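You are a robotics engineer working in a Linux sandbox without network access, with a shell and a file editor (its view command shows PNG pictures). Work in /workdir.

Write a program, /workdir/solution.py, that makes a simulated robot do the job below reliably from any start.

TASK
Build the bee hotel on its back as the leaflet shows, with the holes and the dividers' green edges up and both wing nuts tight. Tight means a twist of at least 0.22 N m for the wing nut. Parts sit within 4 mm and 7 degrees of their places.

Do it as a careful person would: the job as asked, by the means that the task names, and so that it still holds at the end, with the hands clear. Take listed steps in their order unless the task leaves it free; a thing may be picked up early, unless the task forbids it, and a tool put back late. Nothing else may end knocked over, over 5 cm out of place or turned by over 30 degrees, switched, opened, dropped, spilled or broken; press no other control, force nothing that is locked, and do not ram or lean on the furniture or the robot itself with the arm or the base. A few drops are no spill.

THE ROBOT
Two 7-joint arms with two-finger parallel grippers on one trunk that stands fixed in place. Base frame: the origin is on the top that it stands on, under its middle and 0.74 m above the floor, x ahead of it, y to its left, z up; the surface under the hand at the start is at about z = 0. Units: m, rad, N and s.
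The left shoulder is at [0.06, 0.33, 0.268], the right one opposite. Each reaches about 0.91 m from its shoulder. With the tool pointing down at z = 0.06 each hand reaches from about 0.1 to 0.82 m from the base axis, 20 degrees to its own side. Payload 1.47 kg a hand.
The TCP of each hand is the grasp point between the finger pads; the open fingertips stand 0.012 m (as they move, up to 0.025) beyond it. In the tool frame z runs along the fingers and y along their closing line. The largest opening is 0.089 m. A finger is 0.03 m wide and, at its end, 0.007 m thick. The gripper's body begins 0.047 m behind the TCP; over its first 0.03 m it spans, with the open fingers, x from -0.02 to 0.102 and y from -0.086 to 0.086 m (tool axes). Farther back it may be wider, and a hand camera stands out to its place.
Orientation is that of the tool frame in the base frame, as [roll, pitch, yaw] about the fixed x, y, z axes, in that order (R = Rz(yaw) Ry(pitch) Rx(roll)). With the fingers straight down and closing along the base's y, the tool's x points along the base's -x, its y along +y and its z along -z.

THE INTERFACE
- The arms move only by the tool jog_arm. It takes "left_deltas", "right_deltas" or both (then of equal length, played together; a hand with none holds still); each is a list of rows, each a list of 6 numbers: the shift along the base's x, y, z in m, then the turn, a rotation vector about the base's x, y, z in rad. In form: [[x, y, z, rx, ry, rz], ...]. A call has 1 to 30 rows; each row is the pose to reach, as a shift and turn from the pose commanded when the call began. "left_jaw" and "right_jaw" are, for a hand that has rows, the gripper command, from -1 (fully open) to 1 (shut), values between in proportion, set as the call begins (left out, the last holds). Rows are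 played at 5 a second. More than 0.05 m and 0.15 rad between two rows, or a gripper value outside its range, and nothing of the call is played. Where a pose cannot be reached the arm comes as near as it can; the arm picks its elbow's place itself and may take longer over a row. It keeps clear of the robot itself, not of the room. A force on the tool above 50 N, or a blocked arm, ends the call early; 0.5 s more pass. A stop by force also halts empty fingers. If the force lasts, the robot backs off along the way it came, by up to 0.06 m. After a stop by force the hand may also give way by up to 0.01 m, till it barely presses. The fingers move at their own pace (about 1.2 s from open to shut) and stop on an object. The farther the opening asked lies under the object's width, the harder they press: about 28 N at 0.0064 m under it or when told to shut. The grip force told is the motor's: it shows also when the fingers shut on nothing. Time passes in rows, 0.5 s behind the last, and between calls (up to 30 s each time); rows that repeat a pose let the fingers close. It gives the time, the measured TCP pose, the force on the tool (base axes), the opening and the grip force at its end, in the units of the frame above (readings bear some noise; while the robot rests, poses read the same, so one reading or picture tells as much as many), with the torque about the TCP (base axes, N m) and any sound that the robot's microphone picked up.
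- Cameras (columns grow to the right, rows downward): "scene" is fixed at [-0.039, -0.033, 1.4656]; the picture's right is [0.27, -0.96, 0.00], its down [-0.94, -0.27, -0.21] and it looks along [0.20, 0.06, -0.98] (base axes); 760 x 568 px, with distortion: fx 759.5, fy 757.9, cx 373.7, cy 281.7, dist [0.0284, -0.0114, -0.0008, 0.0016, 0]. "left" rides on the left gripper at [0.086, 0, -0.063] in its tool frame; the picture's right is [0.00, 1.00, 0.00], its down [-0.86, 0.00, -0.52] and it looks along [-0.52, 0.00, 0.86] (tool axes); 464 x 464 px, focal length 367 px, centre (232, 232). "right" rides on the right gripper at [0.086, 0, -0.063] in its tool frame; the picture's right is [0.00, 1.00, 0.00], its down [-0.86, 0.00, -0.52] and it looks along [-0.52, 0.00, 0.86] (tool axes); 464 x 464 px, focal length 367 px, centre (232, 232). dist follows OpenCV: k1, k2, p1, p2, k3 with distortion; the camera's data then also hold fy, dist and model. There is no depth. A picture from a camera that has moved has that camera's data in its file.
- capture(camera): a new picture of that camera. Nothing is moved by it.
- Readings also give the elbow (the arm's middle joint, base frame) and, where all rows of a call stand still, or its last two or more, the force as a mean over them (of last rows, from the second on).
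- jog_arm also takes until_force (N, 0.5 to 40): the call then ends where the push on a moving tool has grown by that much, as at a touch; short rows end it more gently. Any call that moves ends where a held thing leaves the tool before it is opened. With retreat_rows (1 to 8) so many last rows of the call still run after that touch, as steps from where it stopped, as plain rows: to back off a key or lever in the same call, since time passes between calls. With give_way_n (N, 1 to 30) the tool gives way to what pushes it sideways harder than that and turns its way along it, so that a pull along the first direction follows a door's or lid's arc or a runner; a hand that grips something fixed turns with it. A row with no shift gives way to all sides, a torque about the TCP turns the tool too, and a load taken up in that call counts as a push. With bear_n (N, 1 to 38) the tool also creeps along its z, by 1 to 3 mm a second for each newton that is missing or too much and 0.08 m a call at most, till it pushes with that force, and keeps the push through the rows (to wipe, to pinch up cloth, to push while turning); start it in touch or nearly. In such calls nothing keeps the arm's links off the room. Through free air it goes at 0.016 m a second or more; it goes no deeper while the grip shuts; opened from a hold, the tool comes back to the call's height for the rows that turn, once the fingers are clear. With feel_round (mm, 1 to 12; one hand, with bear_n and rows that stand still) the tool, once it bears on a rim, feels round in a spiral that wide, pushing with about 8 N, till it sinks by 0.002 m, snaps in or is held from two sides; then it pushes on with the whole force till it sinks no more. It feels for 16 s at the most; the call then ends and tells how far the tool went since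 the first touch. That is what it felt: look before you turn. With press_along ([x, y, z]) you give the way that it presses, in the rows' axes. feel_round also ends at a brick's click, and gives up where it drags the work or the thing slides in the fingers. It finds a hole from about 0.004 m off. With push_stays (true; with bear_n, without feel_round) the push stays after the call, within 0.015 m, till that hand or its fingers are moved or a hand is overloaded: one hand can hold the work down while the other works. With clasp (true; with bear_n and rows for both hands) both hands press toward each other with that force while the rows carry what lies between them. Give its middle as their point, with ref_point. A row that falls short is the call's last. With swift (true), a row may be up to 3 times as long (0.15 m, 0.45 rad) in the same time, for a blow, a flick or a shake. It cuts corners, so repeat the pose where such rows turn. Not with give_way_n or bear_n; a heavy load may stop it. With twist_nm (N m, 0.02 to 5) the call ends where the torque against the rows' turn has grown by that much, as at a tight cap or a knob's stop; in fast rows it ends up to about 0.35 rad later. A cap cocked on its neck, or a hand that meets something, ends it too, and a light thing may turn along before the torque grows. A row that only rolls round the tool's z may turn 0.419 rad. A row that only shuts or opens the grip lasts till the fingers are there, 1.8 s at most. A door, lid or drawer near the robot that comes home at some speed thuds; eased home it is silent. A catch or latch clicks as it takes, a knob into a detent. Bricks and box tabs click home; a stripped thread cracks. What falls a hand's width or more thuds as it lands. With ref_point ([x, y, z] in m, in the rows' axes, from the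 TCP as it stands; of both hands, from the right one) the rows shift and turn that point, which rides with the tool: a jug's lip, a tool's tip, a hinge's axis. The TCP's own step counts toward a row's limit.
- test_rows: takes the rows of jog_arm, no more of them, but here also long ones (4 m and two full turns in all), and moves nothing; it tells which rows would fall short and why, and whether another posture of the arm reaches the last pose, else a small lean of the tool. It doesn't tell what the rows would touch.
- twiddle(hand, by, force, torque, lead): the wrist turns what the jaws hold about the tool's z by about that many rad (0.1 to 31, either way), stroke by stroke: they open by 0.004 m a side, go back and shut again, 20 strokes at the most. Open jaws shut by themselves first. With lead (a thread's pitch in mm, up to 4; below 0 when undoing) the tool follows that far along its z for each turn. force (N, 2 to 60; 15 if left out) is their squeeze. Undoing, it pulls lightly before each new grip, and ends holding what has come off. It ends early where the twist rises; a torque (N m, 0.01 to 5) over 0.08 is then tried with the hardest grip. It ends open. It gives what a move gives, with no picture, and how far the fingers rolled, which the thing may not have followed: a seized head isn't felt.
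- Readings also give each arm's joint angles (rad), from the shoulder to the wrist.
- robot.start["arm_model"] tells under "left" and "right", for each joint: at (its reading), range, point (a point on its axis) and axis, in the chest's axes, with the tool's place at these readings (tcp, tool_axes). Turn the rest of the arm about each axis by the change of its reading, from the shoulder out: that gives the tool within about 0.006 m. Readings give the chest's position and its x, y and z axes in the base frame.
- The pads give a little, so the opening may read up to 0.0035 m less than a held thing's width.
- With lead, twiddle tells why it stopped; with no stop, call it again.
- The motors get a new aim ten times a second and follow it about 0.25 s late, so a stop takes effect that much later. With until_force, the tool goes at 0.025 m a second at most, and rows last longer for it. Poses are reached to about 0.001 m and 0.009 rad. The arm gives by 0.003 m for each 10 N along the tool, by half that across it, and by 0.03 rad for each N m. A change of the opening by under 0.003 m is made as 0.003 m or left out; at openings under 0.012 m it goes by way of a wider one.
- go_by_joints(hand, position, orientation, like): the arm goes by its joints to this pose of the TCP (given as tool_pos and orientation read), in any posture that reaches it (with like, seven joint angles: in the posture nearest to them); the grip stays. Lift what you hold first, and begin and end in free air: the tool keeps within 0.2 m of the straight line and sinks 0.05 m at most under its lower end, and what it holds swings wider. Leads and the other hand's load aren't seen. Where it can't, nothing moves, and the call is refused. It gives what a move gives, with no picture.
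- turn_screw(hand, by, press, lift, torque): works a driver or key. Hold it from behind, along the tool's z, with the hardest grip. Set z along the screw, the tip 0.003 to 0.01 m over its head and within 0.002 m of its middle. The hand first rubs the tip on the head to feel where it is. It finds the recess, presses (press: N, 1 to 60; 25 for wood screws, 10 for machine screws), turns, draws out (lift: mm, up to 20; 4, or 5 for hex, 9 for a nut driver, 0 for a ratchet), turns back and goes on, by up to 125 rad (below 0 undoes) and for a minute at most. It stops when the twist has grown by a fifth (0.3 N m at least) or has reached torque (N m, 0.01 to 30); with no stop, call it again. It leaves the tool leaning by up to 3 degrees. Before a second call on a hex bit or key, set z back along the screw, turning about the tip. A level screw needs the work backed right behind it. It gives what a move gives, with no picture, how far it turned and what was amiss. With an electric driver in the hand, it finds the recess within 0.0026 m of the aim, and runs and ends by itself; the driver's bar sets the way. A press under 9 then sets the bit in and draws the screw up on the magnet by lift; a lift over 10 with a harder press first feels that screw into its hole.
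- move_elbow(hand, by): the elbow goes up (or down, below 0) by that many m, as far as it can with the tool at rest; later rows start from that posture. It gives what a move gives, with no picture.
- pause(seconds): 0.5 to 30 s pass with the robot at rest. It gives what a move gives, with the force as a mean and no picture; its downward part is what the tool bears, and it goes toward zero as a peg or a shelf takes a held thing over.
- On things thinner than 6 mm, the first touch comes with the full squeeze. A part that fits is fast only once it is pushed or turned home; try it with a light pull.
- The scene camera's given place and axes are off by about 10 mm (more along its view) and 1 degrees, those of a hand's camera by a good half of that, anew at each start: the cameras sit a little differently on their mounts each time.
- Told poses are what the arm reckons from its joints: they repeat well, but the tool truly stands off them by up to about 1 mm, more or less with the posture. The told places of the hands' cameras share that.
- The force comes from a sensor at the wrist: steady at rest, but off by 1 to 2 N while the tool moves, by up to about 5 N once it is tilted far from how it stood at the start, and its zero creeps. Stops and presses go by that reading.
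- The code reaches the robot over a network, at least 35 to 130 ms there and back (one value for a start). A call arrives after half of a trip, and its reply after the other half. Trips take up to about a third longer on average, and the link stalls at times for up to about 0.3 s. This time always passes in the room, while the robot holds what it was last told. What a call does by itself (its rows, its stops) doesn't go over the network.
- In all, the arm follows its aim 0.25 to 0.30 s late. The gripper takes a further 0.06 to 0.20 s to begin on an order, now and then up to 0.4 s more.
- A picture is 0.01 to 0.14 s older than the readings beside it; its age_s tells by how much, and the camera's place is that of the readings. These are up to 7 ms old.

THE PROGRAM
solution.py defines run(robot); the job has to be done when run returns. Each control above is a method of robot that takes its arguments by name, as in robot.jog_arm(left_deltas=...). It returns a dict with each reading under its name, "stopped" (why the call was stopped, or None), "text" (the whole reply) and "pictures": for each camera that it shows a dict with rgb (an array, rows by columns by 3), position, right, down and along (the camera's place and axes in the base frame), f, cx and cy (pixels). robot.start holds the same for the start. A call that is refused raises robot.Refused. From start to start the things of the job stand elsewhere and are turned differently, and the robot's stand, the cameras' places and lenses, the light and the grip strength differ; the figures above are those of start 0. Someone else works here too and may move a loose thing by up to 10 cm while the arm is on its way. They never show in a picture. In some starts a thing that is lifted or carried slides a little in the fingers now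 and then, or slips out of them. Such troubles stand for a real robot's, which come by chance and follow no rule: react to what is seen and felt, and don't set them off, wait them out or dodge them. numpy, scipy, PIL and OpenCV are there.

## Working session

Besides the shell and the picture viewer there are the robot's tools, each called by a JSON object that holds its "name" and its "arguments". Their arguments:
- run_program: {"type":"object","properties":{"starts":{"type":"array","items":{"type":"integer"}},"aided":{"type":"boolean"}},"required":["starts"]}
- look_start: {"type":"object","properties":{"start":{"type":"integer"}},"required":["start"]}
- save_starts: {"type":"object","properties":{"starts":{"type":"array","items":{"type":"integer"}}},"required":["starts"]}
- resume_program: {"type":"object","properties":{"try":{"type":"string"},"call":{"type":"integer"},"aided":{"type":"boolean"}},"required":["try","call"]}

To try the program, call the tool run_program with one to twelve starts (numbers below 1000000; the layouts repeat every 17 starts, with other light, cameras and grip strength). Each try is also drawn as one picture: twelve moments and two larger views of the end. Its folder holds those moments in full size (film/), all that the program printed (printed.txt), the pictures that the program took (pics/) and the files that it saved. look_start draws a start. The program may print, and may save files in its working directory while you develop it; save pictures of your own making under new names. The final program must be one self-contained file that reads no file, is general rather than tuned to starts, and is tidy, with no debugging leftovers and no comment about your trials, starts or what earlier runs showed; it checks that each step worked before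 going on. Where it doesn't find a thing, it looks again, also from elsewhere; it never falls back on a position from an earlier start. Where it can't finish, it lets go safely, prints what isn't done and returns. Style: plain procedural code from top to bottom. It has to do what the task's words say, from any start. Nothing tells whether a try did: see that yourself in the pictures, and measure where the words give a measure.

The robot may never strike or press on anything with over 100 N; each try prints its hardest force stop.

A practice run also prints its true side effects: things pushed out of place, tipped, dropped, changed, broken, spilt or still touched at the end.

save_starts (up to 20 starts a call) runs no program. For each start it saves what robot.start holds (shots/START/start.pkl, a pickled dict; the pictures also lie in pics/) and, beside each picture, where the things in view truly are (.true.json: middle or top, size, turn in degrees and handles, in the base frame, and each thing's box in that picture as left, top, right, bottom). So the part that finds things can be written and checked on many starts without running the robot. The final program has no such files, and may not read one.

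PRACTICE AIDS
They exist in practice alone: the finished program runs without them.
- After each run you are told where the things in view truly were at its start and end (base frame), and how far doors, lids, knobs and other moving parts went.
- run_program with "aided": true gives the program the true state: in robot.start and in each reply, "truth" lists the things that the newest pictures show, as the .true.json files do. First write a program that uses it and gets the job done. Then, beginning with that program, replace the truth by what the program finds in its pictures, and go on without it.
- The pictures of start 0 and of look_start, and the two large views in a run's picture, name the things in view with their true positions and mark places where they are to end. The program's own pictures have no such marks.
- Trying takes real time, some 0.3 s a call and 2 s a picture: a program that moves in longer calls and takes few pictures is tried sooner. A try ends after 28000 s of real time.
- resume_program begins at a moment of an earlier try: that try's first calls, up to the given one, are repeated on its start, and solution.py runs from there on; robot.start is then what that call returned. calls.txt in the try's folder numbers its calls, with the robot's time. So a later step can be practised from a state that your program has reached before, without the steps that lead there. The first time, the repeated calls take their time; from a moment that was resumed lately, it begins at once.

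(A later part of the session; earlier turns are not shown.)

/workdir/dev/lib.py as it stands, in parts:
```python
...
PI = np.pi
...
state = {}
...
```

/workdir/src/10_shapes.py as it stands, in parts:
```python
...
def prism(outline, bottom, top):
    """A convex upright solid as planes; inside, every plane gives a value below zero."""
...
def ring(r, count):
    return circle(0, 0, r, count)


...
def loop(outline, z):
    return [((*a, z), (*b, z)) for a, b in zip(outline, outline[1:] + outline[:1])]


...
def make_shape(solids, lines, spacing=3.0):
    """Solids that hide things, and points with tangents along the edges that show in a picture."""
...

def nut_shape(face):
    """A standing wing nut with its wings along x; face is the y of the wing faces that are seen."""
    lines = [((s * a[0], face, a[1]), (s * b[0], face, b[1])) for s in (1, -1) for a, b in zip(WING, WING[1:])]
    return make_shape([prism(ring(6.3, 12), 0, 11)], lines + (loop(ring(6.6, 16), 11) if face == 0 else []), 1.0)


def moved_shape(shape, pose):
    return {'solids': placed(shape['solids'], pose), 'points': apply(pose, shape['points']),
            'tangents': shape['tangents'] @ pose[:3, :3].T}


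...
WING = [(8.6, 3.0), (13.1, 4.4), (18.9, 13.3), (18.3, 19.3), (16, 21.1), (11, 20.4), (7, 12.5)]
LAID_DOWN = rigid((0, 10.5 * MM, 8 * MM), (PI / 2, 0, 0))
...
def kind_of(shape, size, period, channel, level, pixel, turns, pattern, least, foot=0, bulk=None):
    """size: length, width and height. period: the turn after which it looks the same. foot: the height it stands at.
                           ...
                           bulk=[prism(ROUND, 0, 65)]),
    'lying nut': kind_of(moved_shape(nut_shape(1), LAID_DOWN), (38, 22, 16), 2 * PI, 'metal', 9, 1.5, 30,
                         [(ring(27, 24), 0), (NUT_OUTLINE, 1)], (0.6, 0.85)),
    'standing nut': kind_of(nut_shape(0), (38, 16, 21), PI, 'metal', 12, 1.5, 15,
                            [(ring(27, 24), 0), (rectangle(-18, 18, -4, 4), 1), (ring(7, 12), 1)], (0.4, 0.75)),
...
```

```bash
cd /workdir && cat src/30_motion.py src/40_plan.py
```

```text
# ---------------------------------------------------------------- moving

def call(name, **arguments):
    state['calls'] = state.get('calls', 0) + 1  #DEV
    reply = getattr(state['robot'], name)(**arguments)
    if 'left_tool_pos' in reply:
        state['reading'] = reply
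    if reply.get('truth'):  #DEV
        state['truth'] = reply['truth']  #DEV
    if reply.get('stopped'):  #DEV
        log('   stop:', reply['stopped'][:110])  #DEV
    return reply


def measured(hand):
    pose = rigid(state['reading'][hand + '_tool_pos'])
    pose[:3, :3] = Rotation.from_euler('xyz', state['reading'][hand + '_orientation']).as_matrix()
    return pose


def opening(hand):
    return state['reading'][hand + '_width']


def force(hand):
    return np.array(state['reading'][hand + '_contact_force'])


def jaw_for(width):
    return float(np.clip(1 - 2 * width / FULL_OPENING, -1, 1))


def rows_for(hand, poses):
    """Absolute poses as rows: shifts and turns from the commanded pose."""
    start = state['aim'][hand]
    rows, before = [], np.zeros(3)
    for pose in poses:
        turn = turn_of(pose @ inverse(start))
        if norm(turn) > 1e-6:
            other = turn * (1 - 2 * PI / norm(turn))
            turn = min((turn, other), key=lambda t: norm(t - before))
        before = turn
        rows.append([float(v) for v in np.r_[pose[:3, 3] - start[:3, 3], turn]])
    return rows


def play(hand, poses, width=None, **options):
    """Run through the poses. Returns why the arm stopped, or None where it got to the end."""
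    while poses:
        turns = np.cumsum([norm(turn_of(b @ inverse(a)))
                           for a, b in zip([state['aim'][hand]] + poses[:29], poses[:30])])
        count = max(1, int(np.sum(turns < 2.9)))
        part, poses = poses[:count], poses[count:]
        arguments = dict(options, **{hand + '_deltas': rows_for(hand, part)})
        if width is not None:
            arguments[hand + '_jaw'] = jaw_for(width)
        stopped = call('jog_arm', **arguments)['stopped']
        miss = inverse(part[-1]) @ measured(hand)
        if not stopped and (norm(miss[:3, 3]) > 0.012 or norm(turn_of(miss)) > 0.06):
            stopped = 'fell short'
            log('   fell short', miss[:3, 3], turn_of(miss), state['reading'][hand + '_joint angles'])  #DEV
        if stopped or 'bear_n' in options or 'give_way_n' in options:
            state['aim'][hand] = measured(hand)
        else:
            state['aim'][hand] = part[-1]
        if stopped:
            return stopped
    return None


def line(start, end, step=0.04, turn_step=0.13):
    shift, turn = end[:3, 3] - start[:3, 3], turn_of(end @ inverse(start))
    count = int(max(1, np.ceil(norm(shift) / step), np.ceil(norm(turn) / turn_step)))
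    poses = []
    for share in np.arange(1, count + 1) / count:
        pose = rigid(turn=turn * share) @ start
        pose[:3, 3] = start[:3, 3] + shift * share
        poses.append(pose)
    return poses


def move(hand, end, step=0.03, rest=1, **options):
    return play(hand, line(state['aim'][hand], end, step) + [end] * rest, **options)


def set_opening(hand, width):
    """Open or shut the fingers where they are, and wait till they have stopped."""
    for _ in range(3):
        before = opening(hand)
        play(hand, [state['aim'][hand]], width=width)
        if abs(opening(hand) - before) < 0.5 * MM or abs(opening(hand) - width) < 1 * MM:
            break
    return opening(hand)


def wrist_roll(hand, pose):
    """How far the last joint stands from its middle at this pose, roughly."""
    lean, heading = lean_and_heading(pose)
    return wrap(heading - azimuth(hand, apply(pose, (0, 0, -0.247))))


def swing(hand, start, end, roll):
    """Poses from start to end that pass outside the arm's column and don't wind the wrist up."""
    (lean0, heading0), (lean1, heading1) = lean_and_heading(start), lean_and_heading(end)
    wrists = [apply(pose, (0, 0, -0.247)) for pose in (start, end)]
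    wanted = wrist_roll(hand, end) - roll + azimuth(hand, wrists[1]) - azimuth(hand, wrists[0])
    turn = wanted + wrap(heading1 - heading0 - wanted)
    nearest = min(0.3, radius(hand, start[:3, 3]), radius(hand, end[:3, 3]))
    count = int(max(1, np.ceil(norm(end[:3, 3] - start[:3, 3]) / 0.04),
                    np.ceil(np.hypot(turn, norm(lean1 - lean0)) / 0.13)))
    poses = [start]
    for share in np.arange(1, count + 1) / count:
        position = start[:3, 3] * (1 - share) + end[:3, 3] * share
        centre = SHOULDER[hand][:2]
        position[:2] = centre + (position[:2] - centre) * max(1, nearest / radius(hand, position))
        pose = rigid(position, lean0 * (1 - share) + lean1 * share) @ tool_pose((0, 0, 0), heading0 + turn * share)
        poses += line(poses[-1], pose, 0.048, 0.145)
    return poses[1:]


def present_roll(hand):
    joint = SIDE[hand] * state['reading'][hand + '_joint angles'][6]
    return joint + wrap(wrist_roll(hand, state['aim'][hand]) - joint)


def in_reach(hand, poses):
    """Ask the robot whether the arm can follow these poses from where it stands."""
    picked = sorted(set(np.linspace(0, len(poses) - 1, min(len(poses), 28)).round().astype(int)))
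    rows = rows_for(hand, poses)
    try:
        reply = call('test_rows', **{hand + '_deltas': [rows[i] for i in picked]})
    except state['robot'].Refused as e:
        log('   test refused', str(e)[:150])  #DEV
        return False
    if 'fall short' in reply['text']:  #DEV
        log('   test:', poses[-1][:3, 3], reply['text'][reply['text'].find('('):][:130])  #DEV
    return 'fall short' not in reply['text']


def by_joints(hand, pose):
    """Go to a pose high in free air, in an easy posture."""
    like = [-SIDE[hand] * azimuth(hand, pose[:3, 3]), -0.2, 0, 1.9, 0, 1.4, SIDE[hand] * wrist_roll(hand, pose)]
    angles = Rotation.from_matrix(pose[:3, :3]).as_euler('xyz')
    try:
        stopped = call('go_by_joints', hand=hand, position=[float(v) for v in pose[:3, 3]],
                       orientation=[float(v) for v in angles], like=[float(v) for v in like])['stopped']
    except state['robot'].Refused as e:
        log('   by_joints refused', str(e)[:150])  #DEV
        return False
    state['aim'][hand] = measured(hand) if stopped else pose
    return not stopped


# ---------------------------------------------------------------- keeping clear

def lattice(xs, ys, zs):
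    return np.stack(np.meshgrid(xs, ys, zs), -1).reshape(-1, 3) * MM


def hand_points(width):
    """Points on the outside of the hand, in the tool's frame."""
    half, tip = width / 2 / MM, fingertip(width) / MM
    parts = [lattice(np.linspace(20, 102, 8), np.linspace(-28, 28, 5), [-47]), lattice([102], [-28, 0, 28], [-65, -85, -105]),
             lattice([-20, 20], np.linspace(-50, 50, 7), [-47]), lattice([-40, 40], [-55, 0, 55], [-77, -110, -150])]
    for s in (1, -1):
        parts += [lattice(np.linspace(-15.5, 15.5, 4), [s * half, s * (half + 8)], [tip, tip - 11]),
                  lattice(np.linspace(-17.5, 17.5, 4), s * (half + np.array([10, 20])), [tip - 22]),
                  lattice(np.linspace(-17.5, 17.5, 4), [s * (half + 36)], np.linspace(tip - 34, -75, 5))]
    parts += [np.array([(x, y, z) for x, y in ring(r, 10)]) * MM for r, z in ((48, -190), (70, -240), (70, -290))]
    return np.vstack(parts)


def held_points():
    held = state['held']
    return apply(held['grip'], KINDS[held['kind']]['hull']) if held else np.zeros((0, 3))


def obstacles(*left_out):
    posts = [prism(circle(0, 0, 62, 12), 0, 90), prism(circle(0, 0, 35, 8), 0, 900)]
    posts += [prism(circle(60, y, r, 12), 0, z) for y in (330, -330) for r, z in ((64, 15), (50, 300))]
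    return posts + state['rack'] + bulk_of([t for t in state['things'] if not any(t is other for other in left_out)])


def clearance(poses, points, solids):
    """The least room between the solids and points that ride through these poses."""
    cloud = np.vstack([apply(pose, points) for pose in poses])
    return min(float((cloud @ planes[:, :3].T + planes[:, 3]).max(1).min()) for planes in solids)


def backed_off(pose, distance):
    """Back along the fingers, or straight up where the hand lies nearly level."""
    return shifted(pose, -pose[:3, 2] * distance if pose[2, 2] < -0.8 else (0, 0, distance))


def route(hand, goal):
    """A way to the goal on which the hand and its load touch nothing, or None."""
    start, solids = state['aim'][hand], obstacles()
    points = np.vstack([hand_points(opening(hand)), held_points()])
    room = min(0.03, clearance([start], points, solids), clearance([goal], points, solids)) - 2 * MM
    for height, inward in ((0, 0), (0.2, 0), (0.27, 0), (0.33, 0), (0.3, 0.15)):
        ends = [backed_off(pose, max(0, height - pose[2, 3])) for pose in (start, goal)]
        middle = swing(hand, *ends, present_roll(hand))
        bows = np.sin(np.linspace(0, PI, len(middle) + 1)[1:]) * inward
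        middle = [shifted(pose, (-min(bow, max(0, pose[0, 3] - 0.36)), 0, 0)) for pose, bow in zip(middle, bows)]
        poses = [start]
        for pose in [ends[0]] + middle + [goal]:
            if not np.allclose(pose, poses[-1], atol=1e-6):
                poses += line(poses[-1], pose, 0.049, 0.148)
        finely = [pose for a, b in zip(poses, poses[1:]) for pose in line(a, b, 0.02)]
        if clearance([start] + finely, points, solids) >= room:
            return poses[1:] + [goal]
    return None


def awkwardness(hand, pose):
    """A rough measure of how hard this pose is for the arm."""
    distance = radius(hand, apply(pose, (0, 0, -0.247)))
    return (25 * max(0, 0.235 - distance) + 12 * max(0, distance - 0.6) + 0.1 * wrist_roll(hand, pose) ** 2
            + 2 * max(0, abs(wrist_roll(hand, pose)) - 2.3))


def park(hand):
    """Take the arm out of the other's way, beside the table."""
    spot = tool_pose((0.25, 0.70 * SIDE[hand], 0.33), 1.1 * SIDE[hand])
    if norm((state['aim'][hand] - spot)[:3, 3]) > 0.03:
        rise(hand)
        poses = route(hand, spot)
        if not (poses and in_reach(hand, poses) and not play(hand, poses)) and not by_joints(hand, spot):
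            raise Trouble('the %s arm cannot get out of the way' % hand)


def rise(hand):
    if state['aim'][hand][2, 3] < 0.25:
        move(hand, backed_off(state['aim'][hand], 0.26 - state['aim'][hand][2, 3]), rest=0)


def go_to_best(options, tries=10):
    """Options are (cost, hand, poses, anything). Goes to the first pose of the cheapest one whose poses can all be
    reached, and returns that option; None where there is none."""
    options = sorted(options, key=lambda option: option[0])[:tries]
    for second_round in (False, True):
        for option in options:
            _, hand, stations, _ = option
            park(OTHER[hand])
            ready = tool_pose((0.36, 0.25 * SIDE[hand], 0.36), 0)
            if second_round and norm((state['aim'][hand] - ready)[:3, 3]) > 0.01:
                rise(hand)
                by_joints(hand, ready)
            poses = route(hand, stations[0])
            onward = [pose for a, b in zip(stations, stations[1:]) for pose in line(a, b)]
            if poses is None:  #DEV
                log('   no route', hand, stations[0][:3, 3])  #DEV
            if poses and in_reach(hand, poses + onward):
                stopped = play(hand, poses)
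                if not stopped:
                    return option
                if state['held']:
                    check_hold(hand)
    return None


def check_hold(hand):
    if opening(hand) < state['held']['width'] - 4 * MM:
        raise Trouble('the %s has slipped out of the fingers' % state['held']['kind'])


# ---------------------------------------------------------------- looking

def look(hand):
    reply = call('capture', camera=hand)
    view = make_view(reply['pictures'][hand], hand, measured(hand), opening(hand))
    pickle.dump(dict(P=reply['pictures'][hand], truth=reply.get('truth'), tool=measured(hand), width=opening(hand), hand=hand, mount=state['mount'], cast=state['cast'], things=state['things'], held=state['held'], done=state['done']), open('v%03d_%s.pkl' % (state['calls'], hand), 'wb'))  #DEV
    return view


def facing(point, distance, heading, tilt):
    """The tool pose from which the camera looks at a point."""
    pose = tool_pose((0, 0, 0), heading, tilt)
    return shifted(pose, np.asarray(point) - apply(pose @ CAMERA, (0, 0, distance)))


def views_from(hand, poses):
    """Pictures from those of the poses that can be reached."""
    park(OTHER[hand])
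    for pose in poses:
        way = route(hand, pose)
        if way and in_reach(hand, way) and not play(hand, way, width=FULL_OPENING):
            yield look(hand)


def survey_poses(hand, places):
    return [tool_pose((x, y * SIDE[hand], z), heading * SIDE[hand], tilt) for x, y, z, heading, tilt in places]


FIRST_LOOKS = [(0.36, 0.42, 0.38, 0.2, 0.15), (0.46, 0.36, 0.38, 0, 0.45), (0.45, 0.08, 0.38, -0.2, 0.45),
               (0.34, 0.12, 0.38, -0.3, 0.1)]
MORE_LOOKS = [(0.2, 0.02, 0.33, -1.4, 0.35), (0.3, 0.2, 0.3, -0.9, 0.2), (0.26, 0.5, 0.33, 0.9, 0.2),
              (0.45, 0.5, 0.35, 1.2, 0.4), (0.55, 0.36, 0.38, 0, 0.6), (0.42, 0.2, 0.35, 1.3, 0.3),
              (0.36, -0.05, 0.36, -2.2, 0.3)]


def note_all(views, names):
    for group in (('case', 'guard', 'long divider'), ('short divider',) + INSERTS + NUTS):
        for view in views:
            note(view, [name for name in group if name in names])


def take_stock():
    """Look over the table with both hands, check each camera on the case, and list what is there."""
    for hand in sorted(HANDS, key=lambda hand: -abs(measured(hand)[1, 3])):
        if not by_joints(hand, tool_pose((0.25, 0.70 * SIDE[hand], 0.33), 1.1 * SIDE[hand])):
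            park(hand)
    views, case = [], None
    for hand in ('right', 'left'):
        own = list(views_from(hand, survey_poses(hand, FIRST_LOOKS)))
        state['cast'][hand] = np.median([colour / colour.mean() for colour in map(table_colour, own)], 0)
        for view in own:
            view.pop('balanced', None)
        views += own
        note_leaflet(views)
        for attempt in range(3):
            found = [match for view in own for match in matches(view, 'case', None, 0, 0)]
            guess = max(found, key=lambda match: match[0])[1] if found and (case is None or attempt) else case
            try:
                if guess is None:
                    raise Trouble('the case is nowhere to be seen')
                middle = apply(guess, (0, 0.016, 0.073))
                rounds = [facing(middle, distance, azimuth(hand, middle) + turn, tilt) for distance, turn, tilt in
                          ((0.27, -2, 0), (0.26, -0.7, 0.5), (0.27, 0, 0), (0.38, 0.7, 0.1), (0.27, 2, 0))]
                case = calibrate_camera(list(views_from(hand, rounds[::-SIDE[hand]])), guess)
                break
            except Trouble as trouble:
                log('   trouble', trouble)  #DEV
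                if attempt == 2:
                    raise
                own = list(views_from(hand, survey_poses(hand, MORE_LOOKS if attempt else FIRST_LOOKS)))
    note_leaflet(views)
    state['things'].append({'kind': 'case', 'pose': case})
    note_all(views, ('guard', 'lying nut') + DIVIDERS + INSERTS)
    state['rack'] = [placed([box(-48, 48, -20, 20, -6, 18)], thing['pose'])[0] for thing in things(*DIVIDERS)]
    log('stock', [(t['kind'], np.round(t['pose'][:2, 3], 3).tolist()) for t in state['things']])  #DEV


def search_for(names, near=None):
    """Look around, first where it was last, till a thing of one of these kinds is known."""
    first = min(HANDS, key=lambda hand: abs(state['aim'][hand][1, 3] if near is None else near[1] - SHOULDER[hand][1]))
    if near is not None:
        spot = (near[0], near[1], 0.04)
        rounds = [(first, [facing(spot, 0.36, azimuth(first, spot) + turn, tilt) for turn, tilt in ((0, 0.3), (1.5, 0.1), (-1.5, 0.1))])]
    else:
        rounds = []
    rounds += [(hand, survey_poses(hand, places)) for places in (FIRST_LOOKS, MORE_LOOKS) for hand in (first, OTHER[first])]
    for hand, poses in rounds:
        for view in views_from(hand, poses):
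            note_all([view], names)
            if things(*names):
                return
    raise Trouble('no %s is to be seen' % names[0])
```

```bash
cd /workdir && cat src/50_parts.py src/60_nuts.py src/90_run.py; cat dev/build.py; cat dev/tools.py
```

```text
# ---------------------------------------------------------------- picking up

def grip_at(point, heading, tilt, width):
    """The tool pose that has the middle of the fingertips at this point once they are shut to this width."""
    return tool_pose(np.array(point) * MM, heading, tilt) @ rigid((0, 0, -fingertip(width)))


def grips_for(name):
    """The width of the part between the fingers, the opening to come with, and (cost, tool pose in its frame)."""
    tilts = (0, -0.2, -0.35, -0.5, 0.2, 0.35)
    if name in DIVIDERS:
        offset = 28 if name == 'short divider' else 0
        return 6 * MM, 20 * MM, [(3 * abs(tilt), grip_at((-offset * np.cos(heading), 0, 47), heading, tilt, 6 * MM))
                                 for heading in (0, PI) for tilt in (0, -0.2, -0.35)]
    if name == 'guard':
        return 20 * MM, 38 * MM, [(0, grip_at((25 * np.cos(heading), 0, 7.5), heading, 0, 20 * MM)) for heading in (0, PI)]
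    if name in INSERTS:
        headings = np.arange(0, 2 * PI - 0.01, PI / 2 if name == 'block' else PI / 6)
        return 47 * MM, 62 * MM, [(2 * abs(tilt), grip_at((0, 0, 52), heading, tilt, 47 * MM))
                                  for heading in headings for tilt in tilts]
    if name == 'standing nut':
        return 38 * MM, 52 * MM, [(0, grip_at((0, 0, 7), heading, 0, 38 * MM)) for heading in (PI / 2, -PI / 2)]
    return 38 * MM, 52 * MM, [(6 * abs(tilt) + 4 * abs(skew), grip_at((0, -10, 0.8 + 15 * abs(tilt)), skew - PI / 2, tilt, 38 * MM))
                              for skew in (0, 0.17, -0.17) for tilt in (0, -0.15, 0.15)]


def crowding(room):
    return 0.15 * max(0, 12 * MM - room) / MM


def grasp_options(thing, grips, gap, then=lambda pose: []):
    options, solids, points = [], obstacles(thing), hand_points(gap)
    for cost, grip in grips:
        pose = thing['pose'] @ grip
        hover = backed_off(pose, 0.085)
        room = clearance(line(hover, pose, 0.012) + then(pose), points, solids)
        if thing['kind'] in DIVIDERS or room > 1 * MM:
            for hand in HANDS:
                far_side = abs(state['aim'][hand][1, 3]) > 0.65
                total = cost + crowding(room) + awkwardness(hand, pose) + 0.4 * far_side + thing_bias(hand)
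                options.append((total, hand, [hover, pose] + then(pose), grip))
    return options


def thing_bias(hand):
    return 0.5 * awkwardness(hand, tool_pose(case_pose()[:3, 3], azimuth(hand, case_pose()[:3, 3])))


def case_pose():
    return things('case')[0]['pose']


def descend(hand, end, steps, limit):
    """Go straight to the end pose till something is touched. steps: (till this far from the end, row length)."""
    start, poses = state['aim'][hand], []
    total = norm((end - start)[:3, 3])
    for left, step in steps:
        if left < total:
            stop = shifted(end, (start - end)[:3, 3] * left / total)
            poses += line(poses[-1] if poses else start, stop, step)
    return play(hand, poses + [end], until_force=limit)


def pick_up(thing, grips=None, then=lambda pose: []):
    """Grip the thing and lift it a little. Returns the hand that holds it."""
    name = thing['kind']
    width, gap, usual = grips_for(name)
    for _ in range(3):
        option = go_to_best(grasp_options(thing, grips or usual, gap, then))
        if option is None:
            raise Trouble('the %s cannot be reached' % name)
        _, hand, _, grip = option
        log('pick', name, hand, 'cost', option[0], 'at', thing['pose'][:2, 3], 'lean', norm(lean_and_heading(grip)[0]))  #DEV
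        if opening(hand) < gap:
            set_opening(hand, FULL_OPENING)
        before, view = thing['pose'], look(hand)
        names = INSERTS if name in INSERTS else NUTS if name in NUTS else [name]
        if not any(thing is seen for seen in note(view, names, before[:3, 3])) or thing['kind'] != name:
            if thing['kind'] == name:
                forget(thing)
            raise Trouble('the %s is not where it was' % name)
        change = inverse(before) @ thing['pose']
        if norm(change[:3, 3]) < 0.012 and abs(yaw_of(change)) < 0.15:
            break
    for distance in (0.032, 0):
        pose = backed_off(thing['pose'] @ grip, distance)
        if distance:
            move(hand, pose, step=0.015, width=gap, rest=2)
            set_opening(hand, gap)
        elif descend(hand, pose, [(0, 0.003)], 5):
            raise Trouble('the fingers met something on their way to the %s' % name)
        now, share = locate(look(hand), name, thing['pose'], 3 * MM, 0.6 * MM)
        log('   near', distance, share, (inverse(thing['pose']) @ now)[:2, 3] / MM, yaw_of(inverse(thing['pose']) @ now), true_miss(name, now))  #DEV
        if share < 0.45:
            raise Trouble('the %s is not between the fingers' % name)
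        thing['pose'] = now
    held_width = set_opening(hand, 0)
    log('   width', held_width, 'force', force(hand))  #DEV
    if not -4.5 * MM < held_width - width < 2.5 * MM:
        raise Trouble('the grip on the %s is not as it should be' % name)
    forget(thing)
    state['held'] = {'kind': name, 'grip': inverse(grip), 'width': held_width, 'hand': hand}
    lifted = shifted(state['aim'][hand], (0, 0, 0.03))
    play(hand, line(state['aim'][hand], lifted, 0.008) + line(lifted, backed_off(lifted, 0.05), 0.02))
    check_hold(hand)
    return hand


def measure_grip(view):
    """Find how the held part now sits in the fingers: it can slide along the pads and pivot between them."""
    held = state['held']
    name, pads = held['kind'], rigid((0, 0, fingertip(held['width']) - 7 * MM))
    view, start = edge_view(view, name), view['tool'] @ pads
    shape = moved_shape(KINDS[name]['shape'], inverse(pads) @ held['grip'])
    free, firm = ((0, 1, 2, 4, 5), ()) if name in DIVIDERS else ((0, 1, 2, 4, 5), (3,))
    pose, share = fit_pose(view, shape, start, free, spans=(6, 4, 3, 2, 2), firm=firm)
    for reach, turn in ((5, 0.1), (12, 0.4)):
        if share < 0.85:
            guess = search_pose(view, shape, start, {0: (reach * MM, MM), 2: (reach * MM, MM), 4: (turn, 0.02)})
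            pose, share = max([(pose, share), fit_pose(view, shape, guess, free, spans=(6, 4, 3, 2, 2), firm=firm)],
                              key=lambda result: result[1])
    change = inverse(start) @ pose
    pose = pose @ inverse(pads) @ held['grip']
    log('   in hand', share, np.round(change[:3, 3] / MM, 1), np.degrees(turn_of(change)).round(1), 'width', view['width'], true_miss(name, pose))  #DEV
    if share < 0.5:
        raise Trouble('the %s does not sit in the fingers as it should' % name)
    held['grip'] = inverse(view['tool']) @ pose
    return pose


def true_miss(name, pose):  #DEV
    key = {'lying nut': 'wing nut', 'standing nut': 'wing nut', 'case': 'hotel case'}.get(name, name)  #DEV
    mid = apply(pose, {'case': (0, 0.031, 0.0525)}.get(name, (0, 0, KINDS[name]['height'] / 2)))  #DEV
    ts = [t for t in state.get('truth') or [] if key in t['name']]  #DEV
    if not ts: return ''  #DEV
    t = min(ts, key=lambda t: norm(t['centre'] - mid))  #DEV
    return 'TRUE %s yaw %.1f tilt %s' % (np.round((t['centre'] - mid) / MM, 1), np.degrees(wrap(np.radians(t['yaw']) - yaw_of(pose), KINDS[name]['period'])), t['tilt'])  #DEV


# ---------------------------------------------------------------- putting into the case

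def measure_case(view, blockers=(), reach=0.004):
    """Follow the case in a close view. Returns whether it was seen there."""
    shape = FILLED_CASE if state['done'] else EMPTY_CASE
    case = things('case')[0]
    blockers = list(blockers) + [solid for name, place in state['done']
                                 for solid in placed(KINDS[name]['bulk'], case['pose'] @ place)]
    pose = search_pose(view, shape, case['pose'], {0: (reach, MM), 1: (reach, MM), 5: (5 * reach, 0.01)}, blockers)
    pose, share = fit_pose(view, shape, pose, (0, 1, 5), blockers)
    change = inverse(case['pose']) @ pose
    log('   case', share, change[:2, 3] / MM, np.degrees(yaw_of(change)), true_miss('case', pose))  #DEV
    if share > 0.5:
        case['pose'] = pose
    return share > 0.5


def find_case_again(hand):
    """Step back with whatever is in the hand and look for the case as a whole."""
    middle = apply(case_pose(), (0, 0.016, 0.073))
    for turn in (0, 1.2, -1.2):
        if go_to_best([(0, hand, [facing(middle, 0.4, azimuth(hand, middle) + turn, 0.15)], None)]):
            if note(look(hand), ['case']):
                return
    raise Trouble('the case is not where it was')


def aim_at(hand, place, height):
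    """Bring the held part this high above its place in the case, going by a new picture of both."""
    for _ in range(3):
        view = look(hand)
        part = measure_grip(view)
        if not measure_case(view, placed(KINDS[state['held']['kind']]['bulk'], part), 0.008):
            return False
        goal = shifted(case_pose() @ place, (0, 0, height)) @ inverse(state['held']['grip'])
        goal = goal @ inverse(view['tool']) @ state['aim'][hand]
        change = inverse(state['aim'][hand]) @ goal
        move(hand, goal, step=0.012, rest=1)
        if norm(change[:3, 3]) < 0.012 and norm(turn_of(change)) < 0.03:
            return True
    return True


def place_options(hand, places, entry):
    """Each way round of each place, with the cost of the hand's pose there."""
    held, options = state['held'], []
    period = KINDS[held['kind']]['period']
    tall = [solid for solid in FILLED_CASE['solids'] if solid[-2, 3] < -0.076]
    solids = obstacles(things('case')[0]) + placed(tall, case_pose())
    points = hand_points(held['width'] + 0.012)
    for place in places:
        for turn in np.arange(0, 2 * PI - 0.01, period):
            turned = place @ flat(0, 0, turn)
            pose = case_pose() @ turned @ inverse(held['grip'])
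            if held['kind'] in INSERTS:
                pose = shifted(pose, (0, 0, RIM + 1.5 * MM - apply(pose, hand_points(held['width']))[:, 2].min()))
            hover = shifted(case_pose() @ turned, (0, 0, entry + 0.04)) @ inverse(held['grip'])
            room = clearance(line(hover, pose, 0.012), points, solids)
            if room > 1 * MM:
                options.append((crowding(room) + awkwardness(hand, pose), hand, [hover, pose], (place, turned)))
    return options


def put_in(hand, places):
    """Lower the held part into one of these places and let go. Returns the place."""
    name = state['held']['kind']
    for attempt in range(4):
        entry = (STUD_TOP - 6 * MM if name == 'guard' else RIM) - places[0][2, 3]
        option = go_to_best(place_options(hand, places, entry))
        if option is None:
            raise Trouble('the place of the %s cannot be reached' % name)
        place, turned = option[3]
        log('put', name, 'cost', option[0], place[:2, 3])  #DEV
        if not aim_at(hand, turned, entry + 5 * MM):
            find_case_again(hand)
            continue
        start = state['aim'][hand]
        depth = entry + 5 * MM
        if name in INSERTS:
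            depth = apply(start, hand_points(opening(hand)))[:, 2].min() - RIM - 1.5 * MM
        end = shifted(start, (0, 0, -depth - (0 if name in INSERTS else 1.5 * MM)))
        stopped = descend(hand, end, [(depth - 12 * MM, 1.5 * MM), (6 * MM, 5 * MM), (0, 1.5 * MM)], 5)
        short = measured(hand)[2, 3] - (start[2, 3] - depth)
        log('   down: short by', short / MM, 'force', force(hand))  #DEV
        check_hold(hand)
        if short < 2.5 * MM:
            let_go(hand)
            return place
        move(hand, shifted(start, (0, 0, 0.01)), step=0.012)
    raise Trouble('the %s does not go into its place' % name)


def let_go(hand, rise_by=0.085):
    set_opening(hand, state['held']['width'] + 0.004)
    set_opening(hand, state['held']['width'] + 0.014)
    state['held'] = None
    start = state['aim'][hand]
    clear = shifted(start, (0, 0, 0.03))
    play(hand, line(start, clear, 0.012))
    move(hand, backed_off(clear, rise_by - 0.03), width=FULL_OPENING, rest=3)


def sits_in_place(view, name, place):
    pose, share = locate(view, name, case_pose() @ place, 4 * MM, 0.8 * MM)
    change = inverse(case_pose() @ place) @ pose
    log('   sits', name, share, change[:2, 3] / MM, np.degrees(yaw_of(change)), true_miss(name, pose))  #DEV
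    return share > 0.6 and norm(change[:3, 3]) < 3.5 * MM


def let_go_safely(hand):
    """Open the hand, after setting down what it may hold."""
    set_opening(hand, max(opening(hand), 0.006) + 0.014)
    state['held'] = None
    rise(hand)


def fit_part(name, places):
    """Fetch a part of this kind, put it in one of the places and see that it sits there."""
    last = None
    for _ in range(6):
        try:
            if not things(name):
                search_for([name], last)
            width, gap, grips = grips_for(name)
            thing = min(things(name), key=lambda t: min([o[0] for o in grasp_options(t, grips, gap)] + [99]))
            last = thing['pose'][:3, 3]
            hand = pick_up(thing)
            place = put_in(hand, places)
            view = look(hand)
            measure_case(view, placed(KINDS[name]['bulk'], case_pose() @ place))
            if sits_in_place(view, name, place):
                state['done'].append((name, place))
                return place
            state['done'].append((name, place))  #DEV
            return place  #DEV
        except Trouble as trouble:
            log('TROUBLE', trouble)  #DEV
            for hand in HANDS:
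                if abs(state['aim'][hand][1, 3]) < 0.65:
                    let_go_safely(hand)
    raise Trouble('the %s could not be fitted' % name)


# ---------------------------------------------------------------- the wing nuts

def stand_nut_up(nut):
    """Take a lying nut by its wing tips, tip it up at a free spot till it can only settle on its base, and let go."""
    hand = pick_up(nut)
    measure_grip(look(hand))
    held, options, solids = state['held'], [], obstacles()
    upright = held['grip'] @ LAID_DOWN
    for x in (0.36, 0.42, 0.48):
        for y in np.array([0.34, 0.4, 0.46]) * SIDE[hand]:
            heading = azimuth(hand, (x, y)) - SIDE[hand] * 1.4
            pose = tool_pose((0, 0, 0), heading, 1.22)
            base = apply(pose @ upright, np.c_[ring(8, 24), np.zeros(24)] * MM)
            pose = shifted(pose, (x - base[:, 0].mean(), y - base[:, 1].mean(), -base[:, 2].min()))
            above = tool_pose((x, y, 0.2), heading)
            stations = [above, shifted(pose, (0, 0, 0.08)), pose]
            room = clearance([p for a, b in zip(stations, stations[1:]) for p in line(a, b)], hand_points(0.07), solids)
            options.append((crowding(room - 0.05) + 3 * np.hypot(x - 0.45, abs(y) - 0.4), hand, stations, flat(x, y, heading + PI / 2)))
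    option = go_to_best(options)
    if option is None:
        raise Trouble('there is no free spot to stand a wing nut up')
    above, over, pose = option[2]
    by_joints(hand, above)
    log('stand at', option[3][:2, 3], option[0], state['reading'][hand + '_joint angles'])  #DEV
    play(hand, line(above, over) + line(over, shifted(pose, (0, 0, 0.008)), 0.015))
    log('   tilted', state['reading'][hand + '_joint angles'], state['reading'][hand + '_elbow'])  #DEV
    descend(hand, shifted(pose, (0, 0, -MM)), [(0, MM)], 3)
    log('   set down', (measured(hand) - pose)[:3, 3] / MM, force(hand))  #DEV
    check_hold(hand)
    look(hand)  #DEV
    set_opening(hand, 0.06)
    state['held'] = None
    look(hand)  #DEV
    state['things'].append({'kind': 'standing nut', 'pose': option[3]})
    play(hand, line(state['aim'][hand], over, 0.02) + line(over, above))
    checkpoint()  #DEV
    p = option[3]
    for d, hd, t in [(0.2, 0, 0.5), (0.2, 0, 0), (0.14, 0, 0), (0.17, 0.8, 0.2), (0.17, 1.57, 0)]:
        for v in views_from(hand, [facing(p[:3, 3], d, yaw_of(p) - PI / 2 + SIDE[hand] * hd, t)]):
            log([t for t in state['truth'] if 'nut' in t['name']])
    raise Trouble('stop here')


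def fit_nut(stud):
    stand_nut_up(things('lying nut')[0])


# ---------------------------------------------------------------- the job

def cell(x, y, yaw=0.0):
    return flat(x * MM, y * MM, yaw, FLOOR)


STEPS = [('long divider', [cell(0, 0)]),
         ('short divider', [cell(-28, 0, PI / 2), cell(28, 0, PI / 2)]),
         ('block', [cell(-56, 28), cell(56, -28)]),
         ('log', [cell(-56, -28), cell(56, 28)]),
         ('cane bundle', [cell(0, 28), cell(0, -28)]),
         ('guard', [flat(0, 0, 0, 76 * MM)])]


def free_places(places):
    return [place for place in places if not any(np.allclose(place, taken) for _, taken in state['done'])]


def begin(robot):
    state.update(robot=robot, reading=robot.start, things=[], rack=[], done=[], held=None, cast={},
                 mount={hand: CAMERA for hand in HANDS})
    state['aim'] = {hand: measured(hand) for hand in HANDS}


def checkpoint():  #DEV
    pickle.dump({k: v for k, v in state.items() if k not in ('robot', 'reading')}, open('state%03d.pk' % state['calls'], 'wb'))  #DEV
    log('checkpoint', len(state['done']))  #DEV


def run(robot):
    begin(robot)
    try:
        if 'RESUME' in globals(): state.update(RESUME); state['done'] = [(n, flat(0, 0, 0, .076) if n == 'guard' else p) for n, p in state['done']]; globals().update(take_stock=lambda: None)  #DEV
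        take_stock()
        checkpoint()  #DEV
        for name, places in STEPS:
            while free_places(places):
                fit_part(name, free_places(places))
                checkpoint()  #DEV
        for x in (STUD_X, -STUD_X):
            fit_nut(flat(x, 0, 0, STUD_TOP))
    except Trouble as trouble:
        print('Not finished:', trouble)
        return  #DEV
    except Exception:  #DEV
        print(traceback.format_exc())  #DEV
    for hand in HANDS:
        park(hand)
import sys,glob,re
final='--final' in sys.argv
parts=[a for a in sys.argv[1:] if not a.startswith('--')]
src=''.join(open(f).read() for f in sorted(glob.glob('/workdir/src/*.py')))
import base64,zlib
for p in parts:
    if p.endswith('.pk'): src+="\nimport base64,zlib\nRESUME=pickle.loads(zlib.decompress(base64.b64decode(%r)))\n"%base64.b64encode(zlib.compress(open(p,'rb').read()))
    else: src+='\n\n'+open(p).read()
if final:
    src=''.join(l for l in src.splitlines(True) if '#DEV' not in l)
    src=src.replace('.Refused as e:','.Refused:')
    src=re.sub(r'\n{4,}','\n\n\n',src).rstrip()+'\n'
out='/workdir/dev/lib.py' if '--lib' in sys.argv else '/workdir/solution.py'
open(out,'w').write(src); compile(src,out,'exec')
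# parametrised shapes for fitting the dimensions
from lib import *
import glob,pickle
def loadv(f):
    d=pickle.load(open(f,'rb')); v=make_view(d['P'],d['hand'],d['tool'],d['width']); v['truth']=d.get('truth'); v['file']=f; v['rgb']=d['P']['rgb']; return v
def truth(views,name):
    out=[]
    for v in views:
        for t in v['truth'] or []:
            if t['name']==name and not any(norm(np.subtract(k['centre'],t['centre']))<0.02 for k in out): out.append(t)
    return out
def case_truth(views):
    t=truth(views,'hotel case')[0]
    return flat(*t['centre'][:2],np.radians(t['yaw']))@rigid((0,-0.031,0))
def fixed_shape(fn,d,d0,spacing=3.0):
    solids,lines=fn(d); l0=np.array(fn(d0)[1],float); P=[];T=[]
    for (a,b),(a0,b0) in zip(np.array(lines,float),l0):
        n=max(1,int(norm(b0-a0)/spacing)); P.append(a+np.outer((np.arange(n)+.5)/n,b-a)); T.append(np.tile((b-a)/norm(b-a),(n,1)))
    return dict(solids=solids,points=np.vstack(P)*MM,tangents=np.vstack(T))
def draw(view,items,sc=2,blockers=()):
    im=cv2.resize(np.ascontiguousarray(view['rgb'][:,:,::-1]),None,fx=sc,fy=sc,interpolation=cv2.INTER_CUBIC)
    for shape,pose in items:
        pts=apply(pose,shape['points']); k=in_sight(view,pts,placed(shape['solids'],pose)+list(blockers))
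        for u in project(view,pts[k]): cv2.circle(im,tuple(np.round(((u+.5)*sc-.5)*16).astype(int)),14,(255,0,255),-1,cv2.LINE_AA,4)
    return im

import os
def runviews(r,pat='*'): return [loadv(f) for f in sorted(glob.glob(r+f'/v*_{pat}.pkl'))]
RUNS=sorted(glob.glob('/workdir/runs/00[67]_*'))
def setup(r):
    f=r+'/mount.pk'
    state['mount']={h:CAMERA for h in HANDS}
    if not os.path.exists(f):
        cs={}
        for h in HANDS:
            vs=runviews(r,h+'_calib'); cs[h]=calibrate_camera(vs,case_truth(vs))
        pickle.dump((state['mount'],cs),open(f,'wb'))
    state['mount'],cs=pickle.load(open(f,'rb')); return cs
def ortho(v,pose,ur,vr,s=6,grid=10,gamma=1):
    u=np.arange(ur[0]*s,ur[1]*s)/s; w=np.arange(vr[1]*s,vr[0]*s,-1)/s
    X=np.stack(np.broadcast_arrays(u[None,:],w[:,None],0.),-1)*MM
    uv=project(v,apply(pose,X)).astype(np.float32)
    im=cv2.remap(np.ascontiguousarray(v['rgb'][:,:,::-1]),uv[...,0],uv[...,1],cv2.INTER_CUBIC)
    ov=im.copy()
    for g in range(int(np.ceil(ur[0]/grid))*grid,ur[1],grid):
        x=int((g-ur[0])*s); cv2.line(ov,(x,0),(x,im.shape[0]),(255,0,255),1)
        for i in (im,ov): cv2.putText(i,str(g),(x+1,12),0,0.4,(0,255,255),1)
    for g in range(int(np.ceil(vr[0]/grid))*grid,vr[1],grid):
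        y=int((vr[1]-g)*s); cv2.line(ov,(0,y),(im.shape[1],y),(255,0,255),1)
        for i in (im,ov): cv2.putText(i,str(g),(1,y-1),0,0.4,(0,255,255),1)
    return cv2.addWeighted(im,0.65,ov,0.35,0)
def tile(ims,cols,name='/workdir/tmp/a.png'):
    h=max(i.shape[0] for i in ims);w=max(i.shape[1] for i in ims)
    ims=[cv2.copyMakeBorder(i,0,h-i.shape[0],0,w-i.shape[1],0) for i in ims]
    while len(ims)%cols: ims.append(ims[0]*0)
    cv2.imwrite(name,np.vstack([np.hstack(ims[i:i+cols]) for i in range(0,len(ims),cols)]))
def tpose(t,z=0): return flat(*t['centre'][:2],np.radians(t['yaw']),z)
def central(v,name):
    ts=truth([v],name); return min(ts,key=lambda t:norm(project(v,np.array(t['centre']))-232))
state['mount']={h:CAMERA for h in HANDS}
def loads(run,n):
    f=glob.glob(f'/workdir/runs/{run}*/v{int(n):03d}_*.pkl')[0]; d=pickle.load(open(f,'rb'))
    state.update(mount=d['mount'],cast=d['cast'],things=d['things'],held=d['held'],offline=True,truth=d.get('truth'),done=d.get('done',[]),rack=[])
    v=loadv(f); return v
def show(run,ns,cols=3,sc=1.1,name='/workdir/tmp/a.png'):
    ims=[]
    for n in ns:
        v=loads(run,n); items=[(KINDS[t['kind']]['shape'],t['pose']) for t in state['things'] if KINDS[t['kind']]['shape']]
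        if state['held']: items.append((KINDS[state['held']['kind']]['shape'],v['tool']@state['held']['grip']))
        im=np.ascontiguousarray(draw(v,items,sc)[::-1,::-1]); cv2.putText(im,str(n),(5,20),0,0.6,(0,255,255),2); ims.append(im)
    tile(ims,cols,name)
if __name__=='__main__':
    import sys
    show(sys.argv[1],sys.argv[4:],int(sys.argv[2]),float(sys.argv[3]))
```

```bash
cd /workdir && ls runs/ runs/012_start0 && cat runs/012_start0/log.txt | tail -30 | cut -c1-400 && tail -25 runs/012_start0/calls.txt | cut -c1-200
```

```text
runs/:
002_start1
003_start2
004_start2
005_start13
006_start0
007_start1
007_start2
007_start3
007_start4
007_start5
007_start6
007_start7
007_start8
008_start0
009_start0
010_start0
011_start0
012_start0

runs/012_start0:
calls.txt
film
film.png
log.txt
pics
printed.txt
solution.py
state295.pk
state319.pk
v301_right.pkl
v304_right.pkl
v306_right.pkl
v310_right.pkl
v316_right.pkl
v318_right.pkl
v322_right.pkl
v325_right.pkl
v328_right.pkl
v331_right.pkl
v334_right.pkl
295 413s checkpoint 10
300 423s pick lying nut right cost 0.4026 at [ 0.3119 -0.3585] lean 0.0
301 423s      seen lying nut 0.8805 1.0 [ 0.3123 -0.3589] 1.6207
301 423s      seen standing nut 0.6158 0.3105 [ 0.3116 -0.3554] 0.9027
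301 423s      seen standing nut 0.4204 0.2827 [ 0.3177 -0.3731] 2.398
301 423s      seen standing nut 0.407 0.0265 [ 0.2817 -0.3169] 0.4302
304 426s    near 0.032 1.0 [0.2264 0.0416] 0.0022 TRUE [-0.3 -0.4  0. ] yaw 0.0 tilt 90
306 429s    near 0 1.0 [-0.1706  0.1393] 0.0046 TRUE [-0.2 -0.2  0. ] yaw -0.2 tilt 90
308 431s    width 0.0377 force [-0.1 -0.1  0.3]
310 433s    in hand 1.0 [-0.   0.   0.6] [-0.   0.4  0.5] width 0.0377 TRUE [ 0.2 -0.4  0.5] yaw 0.4 tilt 90
313 436s    by_joints refused it found no way there; nothing moved
313 436s stand at [ 0.48 -0.4 ] 0.09 [-1.73, 0.799, 1.829, 2.189, -0.801, 1.318, -0.777]
314 440s    tilted [-2.004, 1.772, 1.248, 2.169, -0.674, 1.0, -1.518] [-0.014, -0.6091, 0.1929]
315 442s    set down [-0.1912  0.1878 -0.4794] [ 1.8 -0.9  1.7]
319 448s checkpoint 10
322 449s [{'name': 'wing nut', 'centre': [0.217, -0.047, 0.008], 'size': [0.038, 0.016, 0.021], 'yaw': -136.0, 'tilt': 90, 'foot_top_z': [0.0, 0.016]}, {'name': 'wing nut', 'centre': [0.479, -0.401, 0.01], 'size': [0.038, 0.016, 0.021], 'yaw': 161.0, 'tilt': 0, 'foot_top_z': [0.0, 0.021]}]
325 451s [{'name': 'wing nut', 'centre': [0.217, -0.047, 0.008], 'size': [0.038, 0.016, 0.021], 'yaw': -136.0, 'tilt': 90, 'foot_top_z': [0.0, 0.016]}, {'name': 'wing nut', 'centre': [0.479, -0.401, 0.01], 'size': [0.038, 0.016, 0.021], 'yaw': 161.0, 'tilt': 0, 'foot_top_z': [0.0, 0.021]}]
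328 452s [{'name': 'wing nut', 'centre': [0.217, -0.047, 0.008], 'size': [0.038, 0.016, 0.021], 'yaw': -136.0, 'tilt': 90, 'foot_top_z': [0.0, 0.016]}, {'name': 'wing nut', 'centre': [0.479, -0.401, 0.01], 'size': [0.038, 0.016, 0.021], 'yaw': 161.0, 'tilt': 0, 'foot_top_z': [0.0, 0.021]}]
331 455s [{'name': 'wing nut', 'centre': [0.217, -0.047, 0.008], 'size': [0.038, 0.016, 0.021], 'yaw': -136.0, 'tilt': 90, 'foot_top_z': [0.0, 0.016]}, {'name': 'wing nut', 'centre': [0.479, -0.401, 0.01], 'size': [0.038, 0.016, 0.021], 'yaw': 161.0, 'tilt': 0, 'foot_top_z': [0.0, 0.021]}]
334 457s [{'name': 'wing nut', 'centre': [0.217, -0.047, 0.008], 'size': [0.038, 0.016, 0.021], 'yaw': -136.0, 'tilt': 90, 'foot_top_z': [0.0, 0.016]}, {'name': 'wing nut', 'centre': [0.479, -0.401, 0.01], 'size': [0.038, 0.016, 0.021], 'yaw': 161.0, 'tilt': 0, 'foot_top_z': [0.0, 0.021]}]
309 433.0 s jog_arm
310 433.0 s capture
311 433.2 s test_rows
312 436.0 s jog_arm
313 439.8 s jog_arm
314 442.4 s jog_arm
315 442.4 s capture
316 443.9 s jog_arm
317 443.9 s capture
318 447.6 s jog_arm
319 447.6 s test_rows
320 449.3 s jog_arm
321 449.4 s capture
322 449.4 s test_rows
323 451.1 s jog_arm
324 451.1 s capture
325 451.2 s test_rows
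326 452.4 s jog_arm
327 452.5 s capture
328 452.6 s test_rows
329 454.8 s jog_arm
330 454.9 s capture
331 455.0 s test_rows
332 457.2 s jog_arm
333 457.3 s capture
```

```bash
cd /workdir && python3 - <<'E'
import re
p='src/10_shapes.py'; s=open(p).read()
old=s[s.index("def nut_shape(face):"):s.index("def moved_shape")]
new='''def nut_side_shape():
    """The outline of a wing nut's wings, which lie along x."""
    lines = [((s * a[0], 1, a[1]), (s * b[0], 1, b[1])) for s in (1, -1) for a, b in zip(WING, WING[1:])]
    return make_shape([prism(ring(6.3, 12), 0, 11)], lines, 1.0)


def nut_top_shape():
    """What shines on a wing nut from above: the top of its hub and the tops of its wings."""
    lines = loop(ring(6.92, 24), 10) + loop(ring(4.21, 16), 10)
    for s in (1, -1):
        lines += [((s * 11, y, 19.8), (s * 16, y, 20.4)) for y in (1.47, -1.47)]
        lines += [((s * 17.9, -1.4, 19), (s * 17.9, 1.4, 19))]
    return make_shape([], lines, 1.0)


'''
s=s.replace(old,new)
s=s.replace("moved_shape(nut_shape(1), LAID_DOWN)","moved_shape(nut_side_shape(), LAID_DOWN)")
old=s[s.index("    'standing nut': kind_of"):s.index("}\nDIVIDERS")]
new='''    'standing nut': kind_of(nut_top_shape(), (38, 16, 21), PI, 'metal', 10, 1.0, 1,
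                            [(ring(11, 24), 0), (ring(6.9, 24), 1), (ring(4.2, 24), 0)], (0.5, 0.75)),
'''
s=s.replace(old,new)
open(p,'w').write(s)
p='src/30_motion.py'; s=open(p).read()
s=s.replace("""    state['calls'] = state.get('calls', 0) + 1  #DEV
    reply = getattr(state['robot'], name)(**arguments)
""","""    reply = getattr(state['robot'], name)(**arguments)
    state['calls'] = state.get('calls', 0) + 1  #DEV
""")
open(p,'w').write(s)
E
python3 dev/build.py --lib && python3 dev/tools.py 012 3 1.1 316 318 322 325 328 331 && echo ok
```

```text
ok
```

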